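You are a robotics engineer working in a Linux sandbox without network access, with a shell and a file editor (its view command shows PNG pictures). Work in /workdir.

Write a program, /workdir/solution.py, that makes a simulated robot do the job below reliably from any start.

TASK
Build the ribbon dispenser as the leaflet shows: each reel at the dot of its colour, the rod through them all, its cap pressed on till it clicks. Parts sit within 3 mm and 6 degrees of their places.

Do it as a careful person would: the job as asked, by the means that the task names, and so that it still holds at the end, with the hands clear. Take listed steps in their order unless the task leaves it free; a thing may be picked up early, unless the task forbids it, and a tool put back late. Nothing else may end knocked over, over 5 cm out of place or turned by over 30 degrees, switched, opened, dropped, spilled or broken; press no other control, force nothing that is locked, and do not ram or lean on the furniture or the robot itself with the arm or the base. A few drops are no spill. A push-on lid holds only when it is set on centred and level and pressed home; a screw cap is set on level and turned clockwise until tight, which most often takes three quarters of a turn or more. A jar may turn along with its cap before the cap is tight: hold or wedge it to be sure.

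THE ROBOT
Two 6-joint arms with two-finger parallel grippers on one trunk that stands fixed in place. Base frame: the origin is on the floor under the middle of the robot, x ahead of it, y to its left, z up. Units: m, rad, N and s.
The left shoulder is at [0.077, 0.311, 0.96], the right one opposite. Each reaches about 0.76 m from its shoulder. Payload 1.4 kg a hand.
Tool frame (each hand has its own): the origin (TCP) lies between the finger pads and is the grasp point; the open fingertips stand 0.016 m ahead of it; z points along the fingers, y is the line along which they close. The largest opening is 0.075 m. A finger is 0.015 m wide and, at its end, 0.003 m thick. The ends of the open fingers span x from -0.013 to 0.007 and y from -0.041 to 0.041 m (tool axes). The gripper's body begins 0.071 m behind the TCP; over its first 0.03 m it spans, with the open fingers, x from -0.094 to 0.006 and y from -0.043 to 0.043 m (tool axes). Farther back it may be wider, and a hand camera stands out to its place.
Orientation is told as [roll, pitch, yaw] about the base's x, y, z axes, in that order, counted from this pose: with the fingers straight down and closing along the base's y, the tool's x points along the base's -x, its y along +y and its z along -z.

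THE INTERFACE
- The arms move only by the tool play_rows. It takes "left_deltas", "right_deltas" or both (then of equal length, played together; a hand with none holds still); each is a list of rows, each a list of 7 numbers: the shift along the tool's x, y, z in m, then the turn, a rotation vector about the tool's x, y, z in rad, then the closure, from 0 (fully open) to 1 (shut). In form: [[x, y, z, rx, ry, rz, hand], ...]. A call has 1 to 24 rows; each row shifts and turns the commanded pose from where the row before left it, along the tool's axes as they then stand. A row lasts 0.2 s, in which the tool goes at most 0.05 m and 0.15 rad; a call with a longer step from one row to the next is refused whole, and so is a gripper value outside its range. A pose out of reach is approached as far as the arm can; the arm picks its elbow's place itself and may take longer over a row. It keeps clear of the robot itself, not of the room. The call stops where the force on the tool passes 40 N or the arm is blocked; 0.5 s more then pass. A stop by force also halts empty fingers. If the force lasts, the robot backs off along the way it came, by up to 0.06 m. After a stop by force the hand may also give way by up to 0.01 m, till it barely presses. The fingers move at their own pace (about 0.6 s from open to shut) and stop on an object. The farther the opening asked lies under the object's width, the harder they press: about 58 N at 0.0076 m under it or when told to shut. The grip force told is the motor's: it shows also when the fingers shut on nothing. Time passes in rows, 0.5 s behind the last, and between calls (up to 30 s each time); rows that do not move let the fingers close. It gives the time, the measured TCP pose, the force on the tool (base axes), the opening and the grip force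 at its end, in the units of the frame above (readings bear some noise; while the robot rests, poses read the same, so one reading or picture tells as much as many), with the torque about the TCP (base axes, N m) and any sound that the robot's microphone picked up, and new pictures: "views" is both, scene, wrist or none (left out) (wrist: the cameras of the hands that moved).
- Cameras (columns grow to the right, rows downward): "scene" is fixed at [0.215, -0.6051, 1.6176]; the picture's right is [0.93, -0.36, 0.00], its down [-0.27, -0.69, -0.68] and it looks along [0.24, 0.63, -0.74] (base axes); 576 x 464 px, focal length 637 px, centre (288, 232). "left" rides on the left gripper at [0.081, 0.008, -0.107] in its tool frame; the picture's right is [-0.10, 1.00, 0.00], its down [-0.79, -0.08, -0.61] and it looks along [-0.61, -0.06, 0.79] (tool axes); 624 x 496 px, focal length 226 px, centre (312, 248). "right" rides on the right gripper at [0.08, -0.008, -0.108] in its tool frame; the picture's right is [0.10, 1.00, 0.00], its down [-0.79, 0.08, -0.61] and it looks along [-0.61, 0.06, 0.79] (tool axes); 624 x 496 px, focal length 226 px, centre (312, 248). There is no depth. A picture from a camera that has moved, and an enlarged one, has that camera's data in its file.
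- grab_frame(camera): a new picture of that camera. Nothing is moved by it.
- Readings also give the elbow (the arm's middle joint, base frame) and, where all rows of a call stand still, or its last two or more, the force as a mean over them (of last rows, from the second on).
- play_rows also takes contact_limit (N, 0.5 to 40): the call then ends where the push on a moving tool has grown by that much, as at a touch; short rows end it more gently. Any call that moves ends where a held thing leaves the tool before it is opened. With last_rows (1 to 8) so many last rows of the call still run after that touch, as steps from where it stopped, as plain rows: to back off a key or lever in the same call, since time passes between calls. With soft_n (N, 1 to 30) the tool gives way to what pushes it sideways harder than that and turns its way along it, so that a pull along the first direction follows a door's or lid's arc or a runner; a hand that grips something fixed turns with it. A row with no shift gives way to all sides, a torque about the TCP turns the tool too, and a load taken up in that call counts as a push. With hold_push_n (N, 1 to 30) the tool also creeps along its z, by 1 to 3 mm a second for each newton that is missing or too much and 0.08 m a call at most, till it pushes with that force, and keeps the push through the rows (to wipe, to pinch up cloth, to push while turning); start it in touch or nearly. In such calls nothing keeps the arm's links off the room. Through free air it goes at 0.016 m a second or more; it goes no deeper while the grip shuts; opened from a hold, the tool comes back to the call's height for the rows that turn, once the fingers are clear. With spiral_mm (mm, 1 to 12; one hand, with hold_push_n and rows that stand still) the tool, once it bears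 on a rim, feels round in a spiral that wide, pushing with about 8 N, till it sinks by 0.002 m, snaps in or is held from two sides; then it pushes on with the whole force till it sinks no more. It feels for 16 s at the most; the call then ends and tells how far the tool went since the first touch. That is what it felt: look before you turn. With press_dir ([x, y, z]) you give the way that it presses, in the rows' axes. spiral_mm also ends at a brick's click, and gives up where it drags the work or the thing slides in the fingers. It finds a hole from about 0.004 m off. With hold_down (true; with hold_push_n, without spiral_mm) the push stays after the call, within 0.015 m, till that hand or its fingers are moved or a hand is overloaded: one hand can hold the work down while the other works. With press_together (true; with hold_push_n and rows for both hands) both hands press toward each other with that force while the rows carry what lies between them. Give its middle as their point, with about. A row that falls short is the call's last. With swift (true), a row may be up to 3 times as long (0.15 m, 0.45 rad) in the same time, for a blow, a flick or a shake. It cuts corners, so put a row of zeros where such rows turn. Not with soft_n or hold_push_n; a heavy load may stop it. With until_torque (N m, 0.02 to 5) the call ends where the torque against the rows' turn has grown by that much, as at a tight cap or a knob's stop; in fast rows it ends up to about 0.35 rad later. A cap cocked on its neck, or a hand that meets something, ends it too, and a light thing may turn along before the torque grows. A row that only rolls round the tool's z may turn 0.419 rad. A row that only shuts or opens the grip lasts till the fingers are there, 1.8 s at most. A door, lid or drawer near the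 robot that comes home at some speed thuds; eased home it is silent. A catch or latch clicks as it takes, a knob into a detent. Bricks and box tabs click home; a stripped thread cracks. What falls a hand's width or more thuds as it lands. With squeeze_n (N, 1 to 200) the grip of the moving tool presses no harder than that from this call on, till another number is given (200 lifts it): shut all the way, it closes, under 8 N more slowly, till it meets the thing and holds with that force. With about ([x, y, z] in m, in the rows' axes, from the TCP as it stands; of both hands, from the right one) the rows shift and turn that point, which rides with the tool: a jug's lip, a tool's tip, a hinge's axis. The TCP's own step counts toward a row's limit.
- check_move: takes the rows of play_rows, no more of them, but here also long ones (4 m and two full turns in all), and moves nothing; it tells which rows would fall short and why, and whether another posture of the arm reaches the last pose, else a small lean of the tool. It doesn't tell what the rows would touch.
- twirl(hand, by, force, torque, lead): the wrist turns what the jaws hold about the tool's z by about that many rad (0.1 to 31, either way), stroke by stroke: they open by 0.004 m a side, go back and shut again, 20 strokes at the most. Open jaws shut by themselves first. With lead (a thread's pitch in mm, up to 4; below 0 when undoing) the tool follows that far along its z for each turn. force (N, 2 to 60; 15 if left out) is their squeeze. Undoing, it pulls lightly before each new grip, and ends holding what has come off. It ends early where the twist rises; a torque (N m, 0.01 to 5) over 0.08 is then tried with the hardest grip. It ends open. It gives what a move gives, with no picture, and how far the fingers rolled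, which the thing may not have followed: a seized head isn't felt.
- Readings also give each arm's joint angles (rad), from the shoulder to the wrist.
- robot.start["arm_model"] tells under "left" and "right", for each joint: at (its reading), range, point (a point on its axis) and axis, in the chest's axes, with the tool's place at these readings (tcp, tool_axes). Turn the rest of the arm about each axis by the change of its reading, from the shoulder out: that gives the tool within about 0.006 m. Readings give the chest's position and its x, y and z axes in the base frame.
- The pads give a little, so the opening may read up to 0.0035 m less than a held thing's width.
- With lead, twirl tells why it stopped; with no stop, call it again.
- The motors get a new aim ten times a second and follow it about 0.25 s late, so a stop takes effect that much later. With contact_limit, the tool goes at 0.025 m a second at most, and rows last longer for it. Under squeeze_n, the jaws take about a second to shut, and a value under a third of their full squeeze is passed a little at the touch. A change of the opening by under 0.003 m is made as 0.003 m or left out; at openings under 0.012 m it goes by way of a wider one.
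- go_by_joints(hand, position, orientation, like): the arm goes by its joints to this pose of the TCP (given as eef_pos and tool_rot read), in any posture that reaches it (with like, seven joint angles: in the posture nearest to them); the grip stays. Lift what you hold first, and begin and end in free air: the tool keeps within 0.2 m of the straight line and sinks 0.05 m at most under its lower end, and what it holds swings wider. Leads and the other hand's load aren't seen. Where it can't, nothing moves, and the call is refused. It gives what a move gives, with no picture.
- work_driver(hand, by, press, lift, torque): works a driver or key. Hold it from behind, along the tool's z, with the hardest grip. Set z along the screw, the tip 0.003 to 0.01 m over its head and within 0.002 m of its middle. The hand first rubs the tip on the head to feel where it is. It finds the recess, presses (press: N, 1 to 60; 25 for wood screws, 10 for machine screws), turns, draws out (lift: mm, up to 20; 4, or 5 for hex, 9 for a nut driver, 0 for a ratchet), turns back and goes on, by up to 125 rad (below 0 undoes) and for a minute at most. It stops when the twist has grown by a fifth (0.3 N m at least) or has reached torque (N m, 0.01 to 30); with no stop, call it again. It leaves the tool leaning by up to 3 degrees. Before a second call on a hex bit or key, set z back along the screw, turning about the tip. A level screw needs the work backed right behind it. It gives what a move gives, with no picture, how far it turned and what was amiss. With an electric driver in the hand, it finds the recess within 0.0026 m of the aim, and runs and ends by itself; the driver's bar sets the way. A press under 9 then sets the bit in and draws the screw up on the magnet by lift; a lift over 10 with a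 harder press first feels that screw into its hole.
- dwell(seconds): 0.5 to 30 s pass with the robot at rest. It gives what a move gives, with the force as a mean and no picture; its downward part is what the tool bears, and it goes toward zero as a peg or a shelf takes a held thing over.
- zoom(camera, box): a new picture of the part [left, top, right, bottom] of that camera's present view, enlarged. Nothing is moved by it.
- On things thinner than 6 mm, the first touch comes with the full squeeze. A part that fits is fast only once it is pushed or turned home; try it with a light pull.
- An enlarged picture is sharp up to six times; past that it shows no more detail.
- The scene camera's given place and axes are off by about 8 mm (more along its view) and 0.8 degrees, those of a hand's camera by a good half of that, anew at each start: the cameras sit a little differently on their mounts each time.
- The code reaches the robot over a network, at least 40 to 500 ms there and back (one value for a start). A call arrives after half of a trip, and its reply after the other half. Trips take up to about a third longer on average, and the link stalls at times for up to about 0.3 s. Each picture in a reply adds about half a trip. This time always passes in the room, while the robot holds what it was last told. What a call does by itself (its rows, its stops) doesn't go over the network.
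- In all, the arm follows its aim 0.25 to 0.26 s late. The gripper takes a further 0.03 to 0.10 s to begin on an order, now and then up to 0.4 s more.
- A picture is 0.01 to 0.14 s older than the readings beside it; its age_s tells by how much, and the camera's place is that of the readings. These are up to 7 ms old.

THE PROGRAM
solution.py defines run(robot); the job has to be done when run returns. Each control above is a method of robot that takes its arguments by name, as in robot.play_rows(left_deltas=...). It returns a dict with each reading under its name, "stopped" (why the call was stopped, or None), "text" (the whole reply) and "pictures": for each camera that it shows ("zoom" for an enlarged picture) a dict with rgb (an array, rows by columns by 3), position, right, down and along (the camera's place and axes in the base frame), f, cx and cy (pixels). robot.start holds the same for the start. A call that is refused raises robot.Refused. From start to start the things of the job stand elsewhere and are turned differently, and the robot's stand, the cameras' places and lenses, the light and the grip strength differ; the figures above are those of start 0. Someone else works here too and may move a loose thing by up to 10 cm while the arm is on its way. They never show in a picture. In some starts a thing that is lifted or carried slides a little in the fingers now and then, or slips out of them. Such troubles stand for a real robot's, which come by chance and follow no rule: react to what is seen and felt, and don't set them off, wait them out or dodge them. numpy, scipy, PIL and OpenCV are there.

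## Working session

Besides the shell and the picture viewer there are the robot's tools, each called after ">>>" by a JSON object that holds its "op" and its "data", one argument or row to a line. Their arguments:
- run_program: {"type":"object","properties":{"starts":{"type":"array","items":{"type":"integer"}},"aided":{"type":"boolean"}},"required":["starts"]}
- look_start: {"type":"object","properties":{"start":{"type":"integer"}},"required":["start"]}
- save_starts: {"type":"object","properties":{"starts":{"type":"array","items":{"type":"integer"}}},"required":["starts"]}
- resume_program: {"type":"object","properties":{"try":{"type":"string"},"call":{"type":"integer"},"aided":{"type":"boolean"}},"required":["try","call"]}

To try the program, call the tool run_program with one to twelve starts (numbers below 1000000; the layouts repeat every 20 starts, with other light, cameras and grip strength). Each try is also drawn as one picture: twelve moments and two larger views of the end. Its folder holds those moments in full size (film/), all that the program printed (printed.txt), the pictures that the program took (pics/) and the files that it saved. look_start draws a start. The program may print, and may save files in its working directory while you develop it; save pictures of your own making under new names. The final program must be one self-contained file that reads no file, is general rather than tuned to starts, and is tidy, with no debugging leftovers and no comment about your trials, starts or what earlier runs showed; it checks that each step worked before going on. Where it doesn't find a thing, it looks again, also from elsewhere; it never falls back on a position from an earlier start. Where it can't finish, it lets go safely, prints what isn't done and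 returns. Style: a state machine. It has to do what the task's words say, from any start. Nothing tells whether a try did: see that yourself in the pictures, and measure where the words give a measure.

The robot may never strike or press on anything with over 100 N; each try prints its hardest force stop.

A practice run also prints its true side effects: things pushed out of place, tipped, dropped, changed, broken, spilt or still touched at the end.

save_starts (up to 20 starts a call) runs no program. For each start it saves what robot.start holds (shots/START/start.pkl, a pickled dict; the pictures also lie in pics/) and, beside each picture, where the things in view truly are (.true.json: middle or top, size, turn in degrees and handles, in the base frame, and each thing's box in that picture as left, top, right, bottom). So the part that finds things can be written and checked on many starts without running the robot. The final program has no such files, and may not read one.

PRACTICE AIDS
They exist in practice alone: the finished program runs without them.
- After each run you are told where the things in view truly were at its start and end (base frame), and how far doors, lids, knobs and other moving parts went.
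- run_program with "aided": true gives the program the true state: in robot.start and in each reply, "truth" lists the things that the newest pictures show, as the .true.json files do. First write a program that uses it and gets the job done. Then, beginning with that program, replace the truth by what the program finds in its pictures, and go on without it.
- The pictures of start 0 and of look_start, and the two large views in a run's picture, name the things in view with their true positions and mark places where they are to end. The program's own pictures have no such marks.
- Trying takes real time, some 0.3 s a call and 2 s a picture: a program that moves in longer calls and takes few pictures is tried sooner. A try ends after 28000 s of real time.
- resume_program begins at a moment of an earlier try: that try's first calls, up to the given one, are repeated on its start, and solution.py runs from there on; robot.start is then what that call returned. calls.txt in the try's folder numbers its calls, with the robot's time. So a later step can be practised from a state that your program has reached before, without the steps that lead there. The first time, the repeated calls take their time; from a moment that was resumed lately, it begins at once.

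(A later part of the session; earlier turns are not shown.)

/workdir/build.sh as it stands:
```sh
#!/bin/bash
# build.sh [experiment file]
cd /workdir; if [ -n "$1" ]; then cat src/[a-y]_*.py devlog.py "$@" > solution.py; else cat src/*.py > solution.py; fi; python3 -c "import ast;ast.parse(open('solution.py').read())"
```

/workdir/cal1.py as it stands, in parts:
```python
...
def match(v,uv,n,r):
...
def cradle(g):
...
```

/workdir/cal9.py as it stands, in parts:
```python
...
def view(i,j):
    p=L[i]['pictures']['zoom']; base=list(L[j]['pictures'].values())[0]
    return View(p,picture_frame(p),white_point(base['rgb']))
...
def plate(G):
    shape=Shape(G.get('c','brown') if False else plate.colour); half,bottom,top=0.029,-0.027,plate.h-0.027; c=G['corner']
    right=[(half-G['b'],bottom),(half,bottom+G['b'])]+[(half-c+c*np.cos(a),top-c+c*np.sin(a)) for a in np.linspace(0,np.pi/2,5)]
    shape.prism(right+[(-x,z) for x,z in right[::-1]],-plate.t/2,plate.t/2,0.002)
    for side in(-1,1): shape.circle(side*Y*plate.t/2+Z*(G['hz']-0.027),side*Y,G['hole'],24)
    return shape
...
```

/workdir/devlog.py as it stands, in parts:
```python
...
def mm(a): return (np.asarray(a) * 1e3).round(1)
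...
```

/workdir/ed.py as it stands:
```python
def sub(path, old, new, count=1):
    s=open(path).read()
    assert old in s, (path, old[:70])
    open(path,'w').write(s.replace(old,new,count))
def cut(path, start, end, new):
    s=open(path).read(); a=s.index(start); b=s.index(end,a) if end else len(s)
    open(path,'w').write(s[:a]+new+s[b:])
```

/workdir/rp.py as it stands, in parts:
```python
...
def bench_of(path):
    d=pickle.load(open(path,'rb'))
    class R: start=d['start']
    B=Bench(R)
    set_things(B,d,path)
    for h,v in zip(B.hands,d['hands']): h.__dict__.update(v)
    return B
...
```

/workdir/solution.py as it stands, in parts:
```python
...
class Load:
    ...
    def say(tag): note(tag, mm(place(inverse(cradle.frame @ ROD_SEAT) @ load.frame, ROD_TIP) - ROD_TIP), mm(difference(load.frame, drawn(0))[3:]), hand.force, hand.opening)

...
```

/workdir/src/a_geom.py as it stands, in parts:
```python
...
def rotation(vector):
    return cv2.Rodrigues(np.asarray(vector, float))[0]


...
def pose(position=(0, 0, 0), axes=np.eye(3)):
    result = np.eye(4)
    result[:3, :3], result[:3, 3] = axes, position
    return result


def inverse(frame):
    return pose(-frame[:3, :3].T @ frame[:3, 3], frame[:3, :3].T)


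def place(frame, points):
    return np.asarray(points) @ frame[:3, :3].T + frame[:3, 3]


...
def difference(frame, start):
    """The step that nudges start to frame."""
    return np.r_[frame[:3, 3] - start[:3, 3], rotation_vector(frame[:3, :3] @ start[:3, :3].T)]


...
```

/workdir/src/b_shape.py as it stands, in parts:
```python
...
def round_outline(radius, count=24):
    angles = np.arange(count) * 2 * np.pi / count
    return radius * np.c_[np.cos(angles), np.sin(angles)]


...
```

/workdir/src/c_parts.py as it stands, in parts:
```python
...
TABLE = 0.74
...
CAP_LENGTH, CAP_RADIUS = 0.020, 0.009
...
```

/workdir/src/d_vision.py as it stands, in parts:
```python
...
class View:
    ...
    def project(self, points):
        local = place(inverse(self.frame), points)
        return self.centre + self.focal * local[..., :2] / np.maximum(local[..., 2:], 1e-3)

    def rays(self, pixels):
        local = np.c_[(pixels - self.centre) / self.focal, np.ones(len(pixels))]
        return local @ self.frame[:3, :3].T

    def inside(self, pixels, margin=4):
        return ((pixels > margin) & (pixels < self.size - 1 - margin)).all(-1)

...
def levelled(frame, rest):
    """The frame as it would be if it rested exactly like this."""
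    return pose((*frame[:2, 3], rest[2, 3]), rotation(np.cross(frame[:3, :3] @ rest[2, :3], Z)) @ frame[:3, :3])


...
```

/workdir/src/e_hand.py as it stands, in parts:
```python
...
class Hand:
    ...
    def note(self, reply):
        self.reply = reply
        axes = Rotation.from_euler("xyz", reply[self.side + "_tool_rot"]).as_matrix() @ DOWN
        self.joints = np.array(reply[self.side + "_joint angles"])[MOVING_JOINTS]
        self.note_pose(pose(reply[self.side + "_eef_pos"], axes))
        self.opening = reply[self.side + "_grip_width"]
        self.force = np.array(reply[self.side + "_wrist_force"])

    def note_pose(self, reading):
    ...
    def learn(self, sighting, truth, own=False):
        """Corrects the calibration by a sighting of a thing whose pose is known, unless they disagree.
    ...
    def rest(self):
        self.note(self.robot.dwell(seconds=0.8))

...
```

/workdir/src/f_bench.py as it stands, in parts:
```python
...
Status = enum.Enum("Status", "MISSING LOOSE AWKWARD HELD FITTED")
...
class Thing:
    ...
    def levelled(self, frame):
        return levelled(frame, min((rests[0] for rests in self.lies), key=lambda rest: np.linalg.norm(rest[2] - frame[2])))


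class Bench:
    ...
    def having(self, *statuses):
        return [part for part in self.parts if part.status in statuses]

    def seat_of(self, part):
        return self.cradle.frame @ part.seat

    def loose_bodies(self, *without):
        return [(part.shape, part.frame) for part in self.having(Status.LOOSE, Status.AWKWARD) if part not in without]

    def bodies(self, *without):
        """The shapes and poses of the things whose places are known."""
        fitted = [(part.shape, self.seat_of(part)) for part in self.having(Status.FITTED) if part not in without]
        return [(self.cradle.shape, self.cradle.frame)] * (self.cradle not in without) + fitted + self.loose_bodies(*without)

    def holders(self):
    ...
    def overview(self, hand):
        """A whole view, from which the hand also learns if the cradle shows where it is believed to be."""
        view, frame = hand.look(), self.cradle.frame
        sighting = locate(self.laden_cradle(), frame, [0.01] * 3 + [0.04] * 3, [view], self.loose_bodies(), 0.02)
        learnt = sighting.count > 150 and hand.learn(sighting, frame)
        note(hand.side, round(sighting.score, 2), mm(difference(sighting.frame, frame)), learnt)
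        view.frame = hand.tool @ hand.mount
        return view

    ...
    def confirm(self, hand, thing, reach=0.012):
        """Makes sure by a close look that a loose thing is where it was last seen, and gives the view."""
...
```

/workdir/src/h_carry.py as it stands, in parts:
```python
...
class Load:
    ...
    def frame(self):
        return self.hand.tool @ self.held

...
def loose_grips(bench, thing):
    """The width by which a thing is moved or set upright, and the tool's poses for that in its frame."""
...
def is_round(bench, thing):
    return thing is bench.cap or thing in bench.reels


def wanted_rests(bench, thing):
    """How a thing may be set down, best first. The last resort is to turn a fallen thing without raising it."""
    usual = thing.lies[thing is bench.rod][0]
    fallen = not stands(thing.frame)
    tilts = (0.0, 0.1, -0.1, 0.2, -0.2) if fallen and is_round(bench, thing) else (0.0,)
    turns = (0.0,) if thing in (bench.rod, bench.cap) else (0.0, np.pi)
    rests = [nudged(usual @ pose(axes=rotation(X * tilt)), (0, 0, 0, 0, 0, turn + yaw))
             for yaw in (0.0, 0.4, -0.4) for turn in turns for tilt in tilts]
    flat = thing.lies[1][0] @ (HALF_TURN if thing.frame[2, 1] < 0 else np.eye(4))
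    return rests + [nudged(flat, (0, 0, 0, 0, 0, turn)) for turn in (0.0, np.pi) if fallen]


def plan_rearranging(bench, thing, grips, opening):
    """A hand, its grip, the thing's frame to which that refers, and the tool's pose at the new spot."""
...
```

```bash
cd /workdir && cat src/j_rod.py src/k_cap.py
```

```text
# ---------------------------------------------------------------- the rod

BOARD_FACE = BOARD_SLOT + BOARD_THICKNESS / 2
END_GAP = 0.002  # between each board and the head or the cap
ROD_SEAT = pose((0, BOARD_FACE + END_GAP + HEAD_LENGTH - ROD_HALF_LENGTH, AXIS_HEIGHT))
ROD_TIP = np.array([0, -ROD_HALF_LENGTH, 0])
STROKE = 2 * ROD_HALF_LENGTH - HEAD_LENGTH - END_GAP
ROD_IN_HAND = (0.005, 0.003, 0.005, 0.04, 0.001, 0.03)
ROD_PIVOTS = (0.0, 0.04, -0.04, 0.08, -0.08, 0.13, -0.13, 0.2, -0.2)
END_LEAN = 0.55
DIP = 0.01  # so that the rod rides on the dividers and does not lift them
# How the rod's tip is aimed from try to try: across the cradle and upward.
ROD_AIMS = ((0, 0), (0, 0), (0, 2), (2, 0), (-2, 0), (0, -2), (0, 4), (3, 3), (-3, 3))


def end_grip(hand, inner_end, depth):
    """The tool's pose to hold the head or the cap, leaning away from the dispenser.

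    The fingers keep behind the part's inner end and reach this depth below its axis."""
    axes = tool_axes(hand.outward * np.pi / 2, -END_LEAN)
    front, lowest = axes @ (0.0057, 0, 0.016), axes @ (-0.0048, 0, 0.016)
    return pose((0, inner_end + hand.outward * 0.002 - front[1], -depth - lowest[2]), axes)


def least_roll(hand, grip, frames):
    """The least turn about the part's axis with which the arm reaches all the frames."""
    for roll in map(rolled, np.arange(0, 0.9, 0.05)):
        if all(hand.leeway(frame @ roll @ grip) > 0.06 for frame in frames):
            return roll
    raise Setback(f"the {hand.side} hand cannot reach that far")


def pick_by_end(load, grip, opening):
    """Picks up the rod or the cap, rolled a little about its axis if that helps the arm to reach."""
    hand, thing = load.hand, load.thing
    for roll in map(rolled, (0.0, 0.05, 0.1)):
        if has_room(hand, thing.levelled(thing.frame) @ roll @ grip, 0.04, opening, load.bench.bodies(thing)):
            load.take(roll @ grip, opening)
            load.held = load.held @ roll
            return
    raise thing.awkward()


def draw_off(load):
    """Takes the rod or the cap out along its axis, if it is at the dispenser."""
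    hand = load.hand
    x, y, z = place(inverse(load.bench.cradle.frame), load.corners).T
    way = CRADLE_HALF_LENGTH + 0.025 - (hand.outward * y).min()
    if way > 0 and np.hypot(x, z - AXIS_HEIGHT).min() < 0.02:
        hand.move(shifted(hand.tool, hand.outward * way * load.frame[:3, 1]), 0.007, free=False)


def thread_rod(bench):
    """Takes the rod by its head and feeds it in from the red end."""
    hand, observer, rod, cradle = bench.left, bench.right, bench.rod, bench.cradle
    load = Load(bench, hand, rod, 2 * HEAD_RADIUS)
    grip = end_grip(hand, ROD_HALF_LENGTH - HEAD_LENGTH, 0.007)
    roll = least_roll(hand, grip, [cradle.frame @ ROD_SEAT @ pose(out * Y) for out in (0, STROKE + 0.03)])

    def drawn(out, across=0.0, up=0.0):
        """The rod drawn out this far, dipping toward its tip, and the tip aimed aside."""
        inside = max(0.0, STROKE - out)
        aim, pivot = np.array([across, 0, up]), ROD_TIP + inside * Y
        if inside < 0.03:
            swing = pose(pivot + aim, rotation(DIP * X))
        else:
            swing = pose(pivot, rotation(DIP * X + np.cross(aim, Y) / max(inside, 0.06)))
        return cradle.frame @ ROD_SEAT @ pose(out * Y) @ swing @ pose(-pivot) @ roll

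    def left_over():
        return place(inverse(cradle.frame @ ROD_SEAT), load.frame[:3, 3])[1]

    def say(tag): note(tag, mm(place(inverse(cradle.frame @ ROD_SEAT) @ load.frame, ROD_TIP) - ROD_TIP), mm(difference(load.frame, drawn(0))[3:]), hand.force, hand.opening)

    def follow_cradle():
        return bench.close_view(observer, place(cradle.frame, [(0, 0.05, 0.04)]), reach=0.022)[1]

    def line_up():
        """Holds the tip before the board and measures it from two sides, till it is where it was thought to be."""
        for _ in range(3):
            hand.settle(load.tool_for(drawn(STROKE + 0.025)), 0.002, place(load.held, ROD_TIP))
            tip, views = place(load.frame, ROD_TIP), []
            for vantage in ((-0.5, 0.31, 0.6, 0.5), (-1.1, 0.33, 0.1, 0.3)):
                bench.watch(observer, tip, *vantage)
                views.insert(0, load.side_view())
            if load.measure(views, ROD_IN_HAND, ROD_PIVOTS) and np.linalg.norm(place(load.frame, ROD_TIP) - tip) < 0.01:
                return
            load.check()
        raise Setback("the rod is not clearly seen in the hand")

    def feed(correction, *aim):
        """Pushes the rod in, step by step, and tells whether it got home. The observer follows the cradle."""
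        out = left_over()
        while out > 0.002 and left_over() < out + 0.007:
            out = max(left_over() - 0.017, -0.001)
            target = load.tool_for(drawn(out, *aim))
            hand.move(target, 0.007)
            hand.settle(target, (0.0015, 0.02, 0.0012), tries=3)
            load.check()
            cradle.frame = correction @ follow_cradle(); say(f"in {mm(out)}")
        return left_over() < 0.004

    observer.park()
    pick_by_end(load, grip, 2 * HEAD_RADIUS + 0.02)
    load.carry(drawn(STROKE + 0.025))
    for aim in np.array(ROD_AIMS) / 1000:
        if left_over() > STROKE:
            line_up()
            correction = cradle.frame @ inverse(follow_cradle())
            hand.move(load.tool_for(drawn(STROKE + 0.006, *aim)), 0.008)
            hand.settle(load.tool_for(drawn(STROKE + 0.006, *aim)), (0.001, 0.003, 0.001),
                        place(load.held, ROD_TIP)); say("poised")
        if feed(correction, *aim):
            load.release(0.016)
            return bench.examine(hand, rod)
        out = STROKE + 0.025 if left_over() > STROKE - 0.02 else left_over() + 0.018
        hand.move(load.tool_for(drawn(out)), 0.007, free=False); say("back")
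    raise Setback("the rod does not go through")


# ---------------------------------------------------------------- the cap

CAP_SEAT = pose((0, -BOARD_FACE - END_GAP - CAP_LENGTH / 2, AXIS_HEIGHT))
CAP_IN_HAND = (0.0005, 0.003, 0.002, 0.02, 0.001, 0.01)
# Where the cap is aimed from try to try: across the cradle and upward.
CAP_AIMS = ((0, 2.5), (0, 0.5), (0, 4.5), (-2, 2), (2, 2), (0, -2), (0, 2.5), (0, 0.5))
TIP_DEPTH = 0.0115  # of the rod in the cap, once that has clicked
HARDEST_PRESS = 34.0
FINGER_THICKNESS = 0.0048  # where it touches the rim of the head or the cap
CENTRED = 0.0008


class Push:
    """Lets a soft arm push along a line through its load without bending away from it."""

    def __init__(self, load, point, direction):
        self.hand, self.direction = load.hand, direction
        self.point = pose(place(load.held, point))
        self.target = self.hand.tool @ self.point
        self.bias = np.zeros(6)

    @property
    def advance(self):
        return self.direction @ difference(self.hand.tool @ self.point, self.target)[:3]

    def rows(self, force):
        """Rows after which each joint's command leads by just the torque that the force needs."""
        hand = self.hand
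        tool, rates = hand.tool_at(hand.joints)
        rates[:3] += np.cross(rates[3:].T, tool[:3, :3] @ self.point[:3, 3]).T
        error = difference(shifted(self.target, self.advance * self.direction), tool @ self.point)
        note("    ", hand.side, mm(self.advance), mm(error), hand.force, hand.opening)
        self.bias += np.linalg.solve(rates, error * np.repeat((0.1, 0.4), 3))
        lead = np.linalg.solve(rates, error) + self.bias + force * self.direction @ rates[:3] / JOINT_STIFFNESS
        start, end = hand.command, hand.chain.forward(hand.joints + lead)[0]
        return hand.rows([between(start, end, share) for share in (0.25, 0.5, 0.75, 1.0)])


def press_home(bench, rod, cap):
    """Presses the cap and the rod's head toward each other, ever harder, and tells whether it clicked."""
    along = bench.cradle.frame[:3, 1]
    pushes = Push(rod, -ROD_TIP, -along), Push(cap, np.zeros(3), along)
    sounds = []

    def press(force):
        note("force", force)
        reply = rod.hand.robot.play_rows(**{push.hand.side + "_deltas": push.rows(force) for push in pushes})
        sounds.append(str(reply.get("heard")))
        return any([push.hand.follow(reply) for push in pushes])

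    def clicked():
        return any("snap" in sound or "click" in sound for sound in sounds)

    for force in np.arange(4.0, HARDEST_PRESS + 1, 3.0):
        if press(force):
            return clicked()
        if clicked() or max(push.advance for push in pushes) > 0.012 + 0.0004 * force:
            break
    for eased in np.linspace(force, 0, int(force / 7) + 2)[1:]:
        press(eased)
    return clicked()


def hold_head(bench):
    """Grips the head of the threaded rod."""
    hand, rod = bench.left, bench.rod
    load = Load(bench, hand, rod, 2 * HEAD_RADIUS)
    rod.frame = bench.cradle.frame @ ROD_SEAT
    grip = end_grip(hand, ROD_HALF_LENGTH - HEAD_LENGTH, 0.006)
    grip = least_roll(hand, grip, [rod.frame, shifted(rod.frame, 0.04 * Z)]) @ grip
    rise = load.approach(grip, 2 * HEAD_RADIUS + 0.016)
    offset = bench.examine(hand, rod)
    rod.frame = bench.cradle.frame @ shifted(ROD_SEAT, offset[:3] * (1, 1, 0) - 0.001 * Z)
    load.grasp(grip, rise)
    if abs(offset[1]) > 0.003:
        hand.move(shifted(hand.tool, -offset[1] * rod.frame[:3, 1]), 0.005, free=False)
    return load


def find_opening(bench):
    """Looks at an end of the loose cap, and turns its frame round unless the bore is where it was believed."""
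    cap = bench.cap
    axis = cap.frame[:3, 1]
    if stands(cap.frame):
        views = [(end, wrapped(heading(cap.frame) - end * np.pi / 2), 0.35, 0.4) for end in (1, -1)]
        views.sort(key=lambda view: -view[0] * axis[1])
    else:
        views = [(np.sign(axis[2]), 0.0, 0.0, 0.2)]
    for hand, (end, yaw, pitch, slant) in itertools.product(bench.hands[::-1], views):
        vantage = hand.vantage(cap.frame[:3, 3], 0.24, yaw, pitch, slant=slant)
        if vantage is not None:
            hand.open_wide()
            bench.other(hand).give_way(vantage)
            hand.travel(vantage)
            view = bench.confirm(hand, cap)
            rings = ([(x, end * CAP_LENGTH / 2, z) for x, z in round_outline(radius)] for radius in (0.0015, 0.0065))
            middle, rim = (np.median(view.read(view.image.mean(2), view.project(place(cap.frame, ring)))) for ring in rings)
            note("bore", end, middle, rim)
            if (middle < 0.7 * rim) != (end > 0):
                cap.frame = cap.frame @ HALF_TURN
            return
    raise cap.awkward()


def fit_cap(bench):
    """Slides the cap onto the rod's tip and presses it home against the other hand."""
    hand, cap, cradle = bench.right, bench.cap, bench.cradle
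    load = Load(bench, hand, cap, 2 * CAP_RADIUS)
    grip = end_grip(hand, CAP_LENGTH / 2, 0.004)
    roll = least_roll(hand, grip, [cradle.frame @ CAP_SEAT @ pose(-out * Y) for out in (0, 0.04)])

    def poised(out, across=0.0, up=0.0):
        return load.tool_for(cradle.frame @ CAP_SEAT @ pose((across, -out, up)) @ roll)

    def tip_depth():
        load.check()
        load.measure([load.sight_cradle()], CAP_IN_HAND)
        note("cap at", mm(place(inverse(cradle.frame @ CAP_SEAT), load.frame[:3, 3])), hand.force)
        note("rod at", mm(place(inverse(rod_seat), rod.frame[:3, 3])))
        return (TIP_DEPTH + place(inverse(cradle.frame @ CAP_SEAT), load.frame[:3, 3])[1]
                - place(inverse(rod_seat), rod.frame[:3, 3])[1])

    find_opening(bench)
    pick_by_end(load, grip, 2 * CAP_RADIUS + 0.016)
    rod = hold_head(bench)
    rod_seat = cradle.frame @ ROD_SEAT  # as the left hand sees it
    load.carry(cradle.frame @ CAP_SEAT @ pose(-0.032 * Y) @ roll)
    for aim in np.array(CAP_AIMS) / 1000:
        tip_depth()
        hand.move(poised(0.017, *aim), 0.008)
        hand.settle(poised(0.017, *aim), (0.001, 0.002, 0.001), load.held[:3, 3])
        for out in (0.007, -0.001):
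            hand.move(poised(out, *aim), 0.005, free=False)
        if tip_depth() > 0.0025 and press_home(bench, rod, load):
            break
        hand.move(poised(0.02), 0.006, free=False)
    else:
        raise Setback("the cap does not click")
    rod.release(0.016)
    load.release(0.016)
    bench.examine(hand, cap)


def end_offset(bench, hand, part):
    """How far the hand's end of the capped rod lies toward the red end: it is where dark gives way to light."""
    view, seat = bench.seat_view(hand, part), bench.seat_of(part)
    points, _, normals, _ = visible_edges(part.shape, seat, view, [])
    along = hand.outward * points @ seat[:3, 1]
    last, shifts = along > along.max(initial=-1.0) - 0.0005, np.arange(-0.008, 0.008, 0.0001)
    pixels, step = view.project(points[last] + shifts[:, None, None] * seat[:3, 1]), normals[last] * view.scale
    light = view.image.mean(2)
    contrast = (view.read(light, pixels + step) - view.read(light, pixels - step)).sum(1)
    if contrast.max() <= 0.15 * last.sum():
        raise Setback(f"the end of the {part.name} is not to be seen")
    note("end", part.name, mm(shifts[contrast.argmax()]), contrast.max() / last.sum())
    return shifts[contrast.argmax()]


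def rod_excess(bench):
    """How far the capped rod lies from the middle toward the red end. Each hand is left facing its end."""
    offsets = []
    for hand, part in zip(bench.hands, (bench.rod, bench.cap)):
        bench.face_seat(hand, part)
        offsets.append(end_offset(bench, hand, part))
    note("ends", mm(offsets))
    return np.mean(offsets)


def nudge_rod(bench, excess):
    """Pushes the rod back by its excess: one hand opens its fingers against an end while the other watches."""
    ends = [(bench.left, bench.rod, ROD_HALF_LENGTH), (bench.right, bench.cap, CAP_LENGTH / 2)]
    (hand, part, length), (observer, far_part, _) = ends if excess > 0 else ends[::-1]
    narrow = 0.012

    def beside():
        point = place(part.seat, (0, excess + hand.outward * (length + FINGER_THICKNESS + narrow / 2 + 0.006), -0.003))
        for pitch in PITCHES:
            if has_room(hand, bench.cradle.frame @ fingertips_at(point, 0.0, pitch), 0.05, narrow, []):
                return bench.cradle.frame @ fingertips_at(point, 0.0, pitch)
        raise Setback(f"the {hand.side} hand cannot reach the rod's end")

    hand.set_opening(narrow)
    hand.travel(shifted(beside(), 0.04 * Z))
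    bench.seat_view(hand, part)
    hand.move(beside(), 0.008)
    hand.settle(beside(), 0.002, tries=3)
    start = end_offset(bench, observer, far_part)
    for opening in np.arange(narrow + 0.003, 0.055, 0.003):
        hand.set_opening(opening)
        if hand.outward * (excess + end_offset(bench, observer, far_part) - start) < CENTRED:
            break
    hand.set_opening(narrow)
    hand.move(shifted(hand.tool, 0.05 * Z), 0.02)
```

```bash
cd /workdir && cat src/y_job.py src/z_run.py; cat devlog.py e25.py
```

```text
# ---------------------------------------------------------------- the job

MOST_SETBACKS = 10  # in a row, with no part fitted between them
MOST_DRAGS, MOST_NUDGES = 14, 4


def seat_at(y):
    return pose((0, y, AXIS_HEIGHT))


class Job:
    """The state machine. Each state is a method that returns the next state, or None at the end."""

    def __init__(self, robot):
        self.robot, self.bench = robot, Bench(robot)
        self.calibrated = self.centred = False
        self.setbacks = self.most_fitted = self.drags = self.nudges = 0

    def run(self):
        state = self.choose_step
        while state is not None:
            try:
                state = state()
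            except (Setback, self.robot.Refused) as setback:
                print(f"Setback: {setback}.")
                self.setbacks += 1
                state = self.recover if self.setbacks <= MOST_SETBACKS else self.give_up

    def choose_step(self):
        """Whatever is unknown or out of order comes first, then the steps of the leaflet."""
        bench = self.bench
        fitted = bench.having(Status.FITTED)
        if len(fitted) > self.most_fitted:
            self.most_fitted, self.setbacks = len(fitted), 0
            for part in bench.having(Status.AWKWARD):
                part.status = Status.LOOSE
        if not self.calibrated:
            return self.calibrate
        if bench.cradle.status is Status.MISSING:
            return self.find_cradle
        if bench.having(Status.MISSING):
            return self.find_parts
        for part in bench.having(Status.LOOSE, Status.AWKWARD):
            if not stands(part.frame) and part is not bench.cap:
                return functools.partial(self.rearrange, part)
        if not fitted and not CradleRoute(bench).arrived:
            return self.place_cradle
        for parts, step in ((bench.boards, self.fit_board), (bench.dividers, self.fit_divider),
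                            (bench.reels, self.fit_reel), ([bench.rod], self.fit_rod), ([bench.cap], self.fit_cap)):
            waiting = [part for part in parts if part not in fitted]
            if any(part.status is Status.LOOSE for part in waiting):
                return step
            if waiting:
                return functools.partial(self.rearrange, waiting[0])
        return self.finish if self.centred else self.centre_rod

    # -- finding things

    def calibrate(self):
        bench = self.bench
        bench.cradle.status = Status.MISSING
        for hand in bench.hands:
            hand.forget_calibration()
            hand.park()
        for hand in (bench.right, bench.left):
            bench.other(hand).park()
            bench.calibrate(hand)
        self.calibrated = True
        return self.choose_step

    def find_cradle(self):
        bench, cradle = self.bench, self.bench.cradle
        hand = bench.hands[self.setbacks % 2]
        bench.other(hand).park()
        cradle.found(cradle.levelled(bench.discover_cradle(hand).frame))
        return self.choose_step

    def find_parts(self):
        """Looks for the missing parts in the seats they were meant for, and then on the table."""
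        bench = self.bench
        for part in bench.having(Status.MISSING):
            if part.seat is not None and part is not bench.cap:
                hand = bench.left if place(part.seat, part.focus)[1] > 0 else bench.right
                bench.face_seat(hand, part)
                if bench.glance(hand, part) is not None:
                    part.status = Status.FITTED
        if bench.having(Status.MISSING):
            bench.survey()
        return self.choose_step

    def rearrange(self, part):
        self.setbacks += 1
        if self.setbacks > MOST_SETBACKS:
            return self.give_up
        rearrange(self.bench, part)
        return self.choose_step

    # -- the steps of the leaflet

    def place_cradle(self):
        self.drags += 1
        if self.drags > MOST_DRAGS:
            return self.give_up
        drag_cradle(self.bench, *CradleRoute(self.bench).first_stroke())
        return self.choose_step

    def fit_plate(self, plates, places, order):
        """Slots the loose plate that comes first along this direction into the first free place."""
        taken = [plate.seat[1, 3] for plate in plates if plate.status is Status.FITTED]
        plate = min((plate for plate in plates if plate.status is Status.LOOSE),
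                    key=lambda plate: plate.frame[:2, 3] @ order)
        plate.seat = seat_at(next(y for y in places if y not in taken))
        slot_plate(self.bench, plate)
        return self.choose_step

    def fit_board(self):
        return self.fit_plate(self.bench.boards, (BOARD_SLOT, -BOARD_SLOT), (0, -1))

    def fit_divider(self):
        return self.fit_plate(self.bench.dividers, PITCH * np.arange(-2, 3), (1, -0.3))

    def fit_reel(self):
        reels = self.bench.reels
        reel = min((reel for reel in reels if reel.status is Status.LOOSE), key=lambda reel: reel.frame[:2, 3] @ (1, 0.3))
        reel.seat = seat_at(bay(reels.index(reel)))
        lay_reel(self.bench, reel)
        return self.choose_step

    def fit_rod(self):
        self.bench.rod.seat = ROD_SEAT
        thread_rod(self.bench)
        return self.choose_step

    def fit_cap(self):
        self.bench.cap.seat = CAP_SEAT
        fit_cap(self.bench)
        return self.choose_step

    def centre_rod(self):
        excess = rod_excess(self.bench)
        self.centred = abs(excess) < 1.5 * CENTRED
        if not self.centred:
            self.nudges += 1
            if self.nudges > MOST_NUDGES:
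                return self.give_up
            nudge_rod(self.bench, excess)
        return self.choose_step

    # -- trouble and the end

    def recover(self):
        """Empties the hands and takes them clear of everything."""
        bench = self.bench
        for load in sorted(bench.loads, key=lambda load: load.thing.status is not Status.FITTED):
            load.hand.rest()
            load.check()
            if load.thing.status is Status.FITTED:
                load.hand.relax()
                load.release(0.016)
                continue
            if load.thing in (bench.rod, bench.cap):
                draw_off(load)
            put_back(load)
        for hand in bench.hands:
            if hand.closure == 1:
                hand.set_opening(hand.opening + 0.014)
            hand.park()
        return self.choose_step

    def give_up(self):
        bench = self.bench
        for _ in range(3):
            with contextlib.suppress(Setback, self.robot.Refused):
                self.recover()
                break
        for load in list(bench.loads):
            with contextlib.suppress(Setback, self.robot.Refused):
                load.release(0.016, Status.MISSING)
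        undone = [part.name for part in bench.parts if part.status is not Status.FITTED]
        print("Not done: " + (", ".join(undone) + " not fitted." if undone else "the rod is not centred."))

    def finish(self):
        """Checks once more that the plates and reels are in their seats, and takes the hands away."""
        bench = self.bench
        bench.face(bench.right, bench.cradle.frame[:3, 3] + AXIS_HEIGHT * Z)
        for part in (*bench.boards, *bench.dividers, *bench.reels):
            bench.examine(bench.right, part)
        for hand in bench.hands:
            hand.park()
        print("The dispenser is built.")


def run(robot):
    Job(robot).run()


# ---- dev helpers
import pickle, time, traceback
np.set_printoptions(precision=2, suppress=True, linewidth=200)
LOG = []
SHOWN = [0]
def show(name, v, bodies, others=()):
    im = v.rgb[..., ::-1].copy()
    for j, (sh, T) in enumerate(bodies):
        for p in visible_edges(sh, T, v, [b for i, b in enumerate(bodies) if i != j] + list(others))[1]:
            cv2.circle(im, tuple(int(a) for a in np.round(p)), 1, [(0, 255, 0), (255, 0, 255), (255, 255, 0)][j % 3], -1)
    SHOWN[0] += 1
    cv2.imwrite(f"ov{SHOWN[0]:03d}_{name}.jpg", im)
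def mm(a): return (np.asarray(a) * 1e3).round(1)
def dump(): pickle.dump(LOG, open('log.pkl', 'wb'))
CALLS = [0]
def note(*a):
    with open('notes.txt', 'a') as f: print(f'[{CALLS[0]}]', *a, file=f)
class Counting:
    def __init__(s, robot): s.robot, s.start, s.Refused = robot, robot.start, robot.Refused
    def __getattr__(s, name):
        def call(**kw):
            CALLS[0] += 1
            r = getattr(s.robot, name)(**kw)
            odd = [l for l in r['text'].split('\n') if not l.startswith(('t:', 'left_', 'right_', 'left joints', 'right joints', 'chest', 'stops so far'))]
            if odd and name not in ('zoom', 'grab_frame'): note('REPLY', name, ' | '.join(odd)[:300], [k for k in r if not k.startswith(('left', 'right', 'chest')) and k not in ('t', 'text', 'stopped', 'pictures')])
            return r
        return call
def save_state(B, name):
    pickle.dump(dict(call=CALLS[0], things=[(t.frame, t.seat, t.home, t.status.name) for t in (B.cradle, *B.parts)],
        hands=[{k: v for k, v in h.__dict__.items() if k not in ('robot', 'chain', 'reply')} for h in B.hands],
        start={k: ({c: {**p, 'rgb': p['rgb']} for c, p in v.items()} if k == 'pictures' else v) for k, v in B.left.robot.start.items()}), open(f'state_{name}.pkl', 'wb'))
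    note('STATE', name)
def set_things(B, d, path):
    import os
    if len(d['things'][0]) == 2:
        homes = pickle.load(open(os.path.dirname(path) + '/state_turn_cradle.pkl', 'rb'))['things'] if os.path.exists(os.path.dirname(path) + '/state_turn_cradle.pkl') else d['things']
        d['things'] = [(f, s, h[0], 'FITTED' if s is not None else 'LOOSE' if f is not None else 'MISSING') for (f, s), h in zip(d['things'], homes)]
    for t, (f, s, h, st) in zip((B.cradle, *B.parts), d['things']): t.frame, t.seat, t.home, t.status = f, s, h, Status[st]
def load_state(robot, path):
    d = pickle.load(open(path, 'rb')); now = robot.start; robot.start = d['start']; B = Bench(robot); CALLS[0] = d['call']
    set_things(B, d, path)
    for h, v in zip(B.hands, d['hands']): h.__dict__.update(v)
    return B
_look = Hand.look
def _logged(self, points=None):
    v = _look(self, points)
    if RECORD[0]: LOG.append(dict(side=self.side, call=CALLS[0], tag=RECORD[0], picture=dict(rgb=v.rgb, f=v.focal, cx=v.centre[0] + .5, cy=v.centre[1] + .5), frame=v.frame, white=v.white, opening=self.opening, mount=self.mount, tool=self.tool, joints=self.joints))
    return v
RECORD = [None]
Hand.look = _logged
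_steer = Hand.steer
TRACE = [False]
def _traced(self, goal, *a, **k):
    q0, c0 = self.joints, self.chain.solve(self.command, self.joints)
    r = _steer(self, goal, *a, **k)
    if TRACE[0]: note('      steer want', mm(goal - q0).round(), 'got', mm(self.joints - q0).round(), 'miss mm', mm(self.tool[:3, 3] - self.tool_at(goal)[0][:3, 3]))
    return r
Hand.steer = _traced
_locate = locate
LAST = [None]
def _bare(o): return {k: v for k, v in o.__dict__.items() if k not in ('edges', 'colour_maps', 'image', 'blinds')}
def locate(*a, **k):
    LAST[0] = (a, k); return _locate(*a, **k)
def keep(tag):
    a, k = LAST[0]; others = a[4] if len(a) > 4 else k.get('others', ()); reach = a[5] if len(a) > 5 else k.get('reach', 0)
    pickle.dump(dict(shape=_bare(a[0]), guess=a[1], spread=a[2], views=[(_bare(v), [(_bare(s), f) for s, f in v.blinds]) for v in a[3]],
                     others=[(_bare(s), f) for s, f in others], reach=reach), open(f'keep{CALLS[0]:04d}_{tag}.pkl', 'wb'))

def drive(job, state=None, stop=(), limit=10**9, done=lambda: False):
    t0 = time.time(); last = None; state = state or job.choose_step; n = 0
    while state:
        name = getattr(state, 'func', state).__name__
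        if name in stop or n > limit or done(): print('stopped at', name, CALLS[0]); save_state(job.bench, 'stop'); return
        if name != 'choose_step':
            note('=====', name, round(time.time() - t0)); n += 1
            if name != last and last and not job.bench.loads: save_state(job.bench, f'{name}_{CALLS[0]}')
            last = name
        try: state = state()
        except (Setback, job.robot.Refused) as e:
            print(name, CALLS[0], e); note('SETBACK', e); job.setbacks += 1
            state = job.recover if job.setbacks <= MOST_SETBACKS else job.give_up
    print('end', CALLS[0], round(time.time() - t0))
def resume(robot, path):
    robot = Counting(robot); B = load_state(robot, '/workdir/runs/' + path); job = Job.__new__(Job)
    job.robot, job.bench, job.calibrated, job.centred = robot, B, True, False
    job.setbacks = job.most_fitted = job.drags = job.nudges = 0
    return job
def run(robot):
    drive(Job(Counting(robot)))
```

```bash
cd /workdir && cat ed.py && cat rp.py | head -60 && cat res.py && cat nt.sh && ls runs | tail -8 && python3 -c "import pyflakes" ; python3 -c "import pycodestyle"; python3 --version
```

```text
def sub(path, old, new, count=1):
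    s=open(path).read()
    assert old in s, (path, old[:70])
    open(path,'w').write(s.replace(old,new,count))
def cut(path, start, end, new):
    s=open(path).read(); a=s.index(start); b=s.index(end,a) if end else len(s)
    open(path,'w').write(s[:a]+new+s[b:])
from dev import *
import json, os
def set_things(B, d, path):
    import os
    if len(d['things'][0]) == 2:
        homes = pickle.load(open(os.path.dirname(path) + '/state_turn_cradle.pkl', 'rb'))['things'] if os.path.exists(os.path.dirname(path) + '/state_turn_cradle.pkl') else d['things']
        d['things'] = [(f, s, h[0], 'FITTED' if s is not None else 'LOOSE' if f is not None else 'MISSING') for (f, s), h in zip(d['things'], homes)]
    for t, (f, s, h, st) in zip((B.cradle, *B.parts), d['things']): t.frame, t.seat, t.home, t.status = f, s, h, Status[st]
def bench_of(path):
    d=pickle.load(open(path,'rb'))
    class R: start=d['start']
    B=Bench(R)
    set_things(B,d,path)
    for h,v in zip(B.hands,d['hands']): h.__dict__.update(v)
    return B
def view_of(B,png,side=None,opening=None):
    p=json.load(open(png[:-4]+'.json')); p['rgb']=cv2.imread(png)[...,::-1].copy()
    side=side or png[:-4].split('_')[-1]; h=getattr(B,side)
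    reading=picture_frame(p)@inverse(h.told_mount)
    e=h.errors; h.errors=np.zeros(18); h.joints=h.joints_for(reading); h.errors=e
    return View(p,h.tool@h.mount,None if p['f']<300 else h.white,[(gripper_shape(opening or h.opening),inverse(h.mount))])
def zoom_of(d,call):
    calls=[int(l.split()[0]) for l in open(d+'/calls.txt') if l.strip().endswith('zoom')]
    pics=sorted(glob.glob(d+'/pics/*_zoom.png'),key=lambda p:int(p.split('/')[-1].split('_')[0]))
    return pics[calls.index(call)]
def frames_of(d,lo,hi):
    calls=[int(l.split()[0]) for l in open(d+'/calls.txt') if l.strip().endswith('grab_frame')]
    pics=sorted([p for p in glob.glob(d+'/pics/*.png') if not p.endswith(('zoom.png','scene.png')) and not p.split('/')[-1].startswith('000')],key=lambda p:int(p.split('/')[-1].split('_')[0]))
    calls=calls[len(calls)-len(pics):]
    return [p for c,p in zip(calls,pics) if lo<=c<=hi]
import re,sys,glob
for d in sorted(glob.glob(f'runs/{sys.argv[1]}_start*'),key=lambda d:int(d.split('start')[1])):
    L=open(d+'/notes.txt').read().split('\n'); tries={}; st=None; out=[]
    for l in L:
        m=re.search(r'===== (\w+)',l)
        if m: st=m.group(1); out.append([st,0,0])
        if '   hover' in l or 'poised' in l or ' back ' in l: out[-1][1]+=1
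        if 'cap at' in l: out[-1][1]+=.5
    s=lambda n:''.join(str(int(o[1])) if o[1]<10 else '+' for o in out if o[0]==n)
    g=lambda k:[re.sub(r'\s+',' ',l.split(k)[1]).strip() for l in L if k in l]
    print(d.split('start')[1].rjust(4),'drags',len(s('place_cradle')),'B',s('fit_board'),'D',s('fit_divider'),'R',s('fit_reel'),'rod',s('fit_rod'),'cap',s('fit_cap'),'felt',g('] felt'),'bad',len(g('bad grip')),'ends',g('] ends'),'bore',[round(float(x.split()[1])/float(x.split()[2]),2) for x in g('] bore')])
#!/bin/bash
# nt.sh RUN [from-pattern] [lines]
grep -v "^\[[0-9]*\] \(left\|right\) \|sink\|STATE\|close view\|  low \|hover\|\] in \|     left\|     right\|force\|offset\|cap at\|rod at" runs/$1/notes.txt | sed 's/np.float64//g' | cut -c1-170 | sed -n "/${2:-.}/,\$p" | head -${3:-30}
052_start28
053_start44
054_start49
055_start49
056_start28
057_start34
058_start49
059_start28
Python 3.13.15Traceback (most recent call last):
  File "<string>", line 1, in <module>
    import pyflakes
ModuleNotFoundError: No module named 'pyflakes'
Traceback (most recent call last):
  File "<string>", line 1, in <module>
    import pycodestyle
ModuleNotFoundError: No module named 'pycodestyle'
```

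```bash
cd /workdir && rm -rf src_ctx8 && cp -r src src_ctx8 && cat > final.py <<'EOF'
"""final.py: concatenates src, strips the dev calls, normalises blank lines, lints, writes solution.py"""
import ast, builtins, glob, re, symtable, sys
text = ''.join(open(p).read() for p in sorted(glob.glob('/workdir/src/*.py')))
out = []
for line in text.split('\n'):
    s = line.strip()
    if re.match(r'(note|show|keep)\(|def say\(|if sighting.score < 0.7: keep\(|for view in views: show\(', s):
        if s.startswith('def say(') and out[-1] == '': out.pop()
        continue
    out.append(re.sub(r'; say\(.*\)$', '', line).rstrip())
text = '\n'.join(out)
text = re.sub(r'\n{4,}', '\n\n\n', text)
text = re.sub(r'\n+(# -{20,})', r'\n\n\n\1', text)
text = text.strip('\n') + '\n'
tree = ast.parse(text)
top = symtable.symtable(text, 's', 'exec')
defined = {s.get_name() for s in top.get_symbols() if s.is_assigned() or s.is_imported() or s.is_namespace()}
def walk(t):
    yield t
    for c in t.get_children(): yield from walk(c)
used = set()
for t in walk(top):
    for s in t.get_symbols():
        if s.is_referenced() and (s.is_global() or t is top):
            used.add(s.get_name())
            if s.get_name() not in defined and not hasattr(builtins, s.get_name()): print('UNDEFINED', s.get_name(), t.get_name())
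print('unused globals', sorted(defined - used - {'run'}))
for f in ast.walk(tree):
    if isinstance(f, ast.FunctionDef):
        names = [n for n in ast.walk(f) if isinstance(n, ast.Name)]
        loads = {n.id for n in names if isinstance(n.ctx, ast.Load)}
        un = ({n.id for n in names if isinstance(n.ctx, ast.Store)} | {a.arg for a in f.args.args}) - loads - {'_', 'self'}
        if un: print('unused locals', f.name, un)
attrs = [n for n in ast.walk(tree) if isinstance(n, ast.Attribute)]
read = {n.attr for n in attrs if isinstance(n.ctx, ast.Load)}
meth = {f.name for c in ast.walk(tree) if isinstance(c, ast.ClassDef) for f in c.body if isinstance(f, ast.FunctionDef)}
print('unused attrs', sorted(({n.attr for n in attrs if isinstance(n.ctx, ast.Store)} | meth) - read - {'__init__'}))
for k, l in enumerate(text.split('\n'), 1):
    if len(l) > 120: print('long', k, len(l), l.strip()[:70])
open(sys.argv[1] if len(sys.argv) > 1 else '/workdir/solution.py', 'w').write(text)
print(text.count('\n'), 'lines')
EOF
python3 final.py /tmp/sol.py
```

```text
unused globals []
unused locals overview {'learnt'}
unused attrs ['force', 'rays']
long 1055 123 return levelled(frame, min((rests[0] for rests in self.lies), key=lamb
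long 1095 125 return [(self.cradle.shape, self.cradle.frame)] * (self.cradle not in 
long 1927 124 middle, rim = (np.median(view.read(view.image.mean(2), view.project(pl
long 2144 122 reel = min((reel for reel in reels if reel.status is Status.LOOSE), ke
2214 lines
```

```bash
cd /workdir && cat > p1.py <<'EOF'
from ed import *
sub('src/f_bench.py', '''        learnt = sighting.count > 150 and hand.learn(sighting, frame)
        note(hand.side, round(sighting.score, 2), mm(difference(sighting.frame, frame)), learnt)
''', '''        if sighting.count > 150:
            hand.learn(sighting, frame)
        note(hand.side, round(sighting.score, 2), mm(difference(sighting.frame, frame)), hand.lessons)
''')
sub('src/f_bench.py', '''        return levelled(frame, min((rests[0] for rests in self.lies), key=lambda rest: np.linalg.norm(rest[2] - frame[2])))
''', '''        nearest = min((rests[0] for rests in self.lies), key=lambda rest: np.linalg.norm(rest[2] - frame[2]))
        return levelled(frame, nearest)
''')
sub('src/f_bench.py', '''        fitted = [(part.shape, self.seat_of(part)) for part in self.having(Status.FITTED) if part not in without]
        return [(self.cradle.shape, self.cradle.frame)] * (self.cradle not in without) + fitted + self.loose_bodies(*without)
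''', '''        cradle = [] if self.cradle in without else [(self.cradle.shape, self.cradle.frame)]
        fitted = [(part.shape, self.seat_of(part)) for part in self.having(Status.FITTED) if part not in without]
        return cradle + fitted + self.loose_bodies(*without)
''')
sub('src/k_cap.py', '''            view = bench.confirm(hand, cap)
            rings = ([(x, end * CAP_LENGTH / 2, z) for x, z in round_outline(radius)] for radius in (0.0015, 0.0065))
            middle, rim = (np.median(view.read(view.image.mean(2), view.project(place(cap.frame, ring)))) for ring in rings)
''', '''            view = bench.confirm(hand, cap)
            light = view.image.mean(2)
            rings = ([(x, end * CAP_LENGTH / 2, z) for x, z in round_outline(radius)] for radius in (0.0015, 0.0065))
            middle, rim = (np.median(view.read(light, view.project(place(cap.frame, ring)))) for ring in rings)
''')
sub('src/y_job.py', '''        reel = min((reel for reel in reels if reel.status is Status.LOOSE), key=lambda reel: reel.frame[:2, 3] @ (1, 0.3))
        reel.seat''', '''        reel = first_loose(reels, (1, 0.3))
        reel.seat''')
sub('src/y_job.py', '''        plate = min((plate for plate in plates if plate.status is Status.LOOSE),
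                    key=lambda plate: plate.frame[:2, 3] @ order)
''', '''        plate = first_loose(plates, order)
''')
sub('src/y_job.py', '''        """Slots the loose plate that comes first along this direction into the first free place."""
''', '''        """Slots the next loose plate into the first free place."""
''')
sub('src/y_job.py', '''class Job:
''', '''def first_loose(parts, direction):
    """The loose part that comes first along this direction on the table."""
    return min((part for part in parts if part.status is Status.LOOSE), key=lambda part: part.frame[:2, 3] @ direction)


class Job:
''')
sub('src/e_hand.py', '''        self.force = np.array(reply[self.side + "_wrist_force"])
''', '')
cut('src/d_vision.py', '    def rays(self, pixels):', '    def inside(self', '')
sub('devlog.py', 'LOG = []\n', 'LOG = []\nHand.force = property(lambda self: np.array(self.reply[self.side + "_wrist_force"]))\n')
sub('src/h_carry.py', '''    tilts = (0.0, 0.1, -0.1, 0.2, -0.2) if fallen and is_round(bench, thing) else (0.0,)
''', '''    tilts = (0.0, 0.1, -0.1, 0.2, -0.2, 0.35, -0.35) if fallen and is_round(bench, thing) else (0.0,)
''')
EOF
python3 p1.py && python3 final.py /tmp/sol.py; cat dev.py; ls runs/041_start3* 2>/dev/null | head -30; ls runs | grep ^041
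```

```text
unused globals []
unused attrs []
2217 lines
import glob,pickle,sys,time
for f in sorted(glob.glob('/workdir/src/[a-y]_*.py')): exec(compile(open(f).read(),f,'exec'))
from mont import mont
np.set_printoptions(precision=2,suppress=True,linewidth=200)
def overlay(v,bodies,others=(),k=2,crop=None):
    im=cv2.resize(v.rgb[...,::-1],None,fx=k,fy=k,interpolation=cv2.INTER_CUBIC)
    for j,(sh,T) in enumerate(bodies):
        for p in visible_edges(sh,T,v,[b for i,b in enumerate(bodies) if i!=j]+list(others))[1]: cv2.circle(im,tuple(np.round((p+0.5)*k-0.5).astype(int)),1,[(0,255,0),(255,0,255),(255,255,0)][j%3],-1)
    return im if crop is None else im[crop[1]*k:crop[3]*k,crop[0]*k:crop[2]*k]
def rpy2R(r): return Rotation.from_euler('xyz',r).as_matrix()@np.diag([-1.,1,-1])

def note(*a): print(*a)
def mm(a): return (np.asarray(a)*1e3).round(1)
def show(*a,**k): pass
def logview(e): return View(e['picture'],e['frame'],e['white'],[(gripper_shape(e['opening']),inverse(e['mount']))])
def keep(*a): pass
def unkeep(path):
    d=pickle.load(open(path,'rb'))
    def sh(x): s=Shape.__new__(Shape); s.__dict__.update(x); return s
    vs=[View(dict(rgb=v['rgb'],f=v['focal'],cx=v['centre'][0]+.5,cy=v['centre'][1]+.5),v['frame'],v['white'],[(sh(s),f) for s,f in b]) for v,b in d['views']]
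    return sh(d['shape']),d['guess'],d['spread'],vs,[(sh(s),f) for s,f in d['others']],d['reach']
runs/041_start30:
calls.txt
film
film.png
keep0067_inspect.pkl
keep0328_offset.pkl
keep0544_offset.pkl
notes.txt
ov001_survey.jpg
ov002_cradle.jpg
ov003_cradle.jpg
ov004_cradle.jpg
ov005_end_board.jpg
ov006_load.jpg
ov007_load.jpg
ov008_end_board.jpg
ov009_load.jpg
ov010_load.jpg
ov011_divider.jpg
ov012_load.jpg
ov013_load.jpg
ov014_divider.jpg
ov015_load.jpg
ov016_load.jpg
ov017_divider.jpg
ov018_load.jpg
ov019_load.jpg
ov020_divider.jpg
ov021_load.jpg
ov022_load.jpg
041_start15
041_start16
041_start20
041_start27
041_start28
041_start30
041_start33
041_start34
041_start41
041_start44
041_start46
041_start49
```

```bash
cd /workdir && ls runs/041_start30 | grep state; cat > t1.py <<'EOF'
from rp import *
import glob
p=[x for x in glob.glob('runs/041_start30/state_fit_cap*')][0]
for tip in (np.pi/2,-np.pi/2):
    B=bench_of(p); cap=B.cap
    cap.frame=pose((cap.frame[0,3]+0.03,cap.frame[1,3]-0.04,TABLE+0.01),rotation(X*tip))
    w,g=loose_grips(B,cap); t=time.time()
    hand,grip,frame,goal=plan_rearranging(B,cap,g,w+0.02)
    print(hand.side,(frame@grip)[:3,2],goal[:3,2],'cap axis',(goal@inverse(grip))[:3,1],(goal@inverse(grip))[:3,3],time.time()-t)
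EOF
python3 t1.py
```

```text
state_centre_rod_523.pkl
state_find_cradle_69.pkl
state_find_parts_46.pkl
state_finish_529.pkl
state_fit_board_100.pkl
state_fit_cap_477.pkl
state_fit_divider_153.pkl
state_fit_reel_280.pkl
state_fit_rod_414.pkl
state_place_cradle_62.pkl
state_place_cradle_71.pkl
state_recover_67.pkl
right [ 0.    0.58 -0.81] [ 0.   -0.57 -0.82] cap axis [-0.    0.94  0.34] [ 0.4  -0.28  0.75] 1.561722755432129
right [ 0.   -0.58 -0.81] [ 0.    0.57 -0.82] cap axis [ 0.    0.94 -0.34] [ 0.42 -0.22  0.75] 1.492784023284912
```

```bash
cd /workdir && python3 final.py && grep -n "note(\|show(\|keep(\|mm(\|say(" solution.py | head
```

```text
unused globals []
unused attrs []
2217 lines
724:        self.note(start)
731:    def note(self, reply):
853:        self.note(reply)
868:        self.note(self.robot.dwell(seconds=0.8))
```

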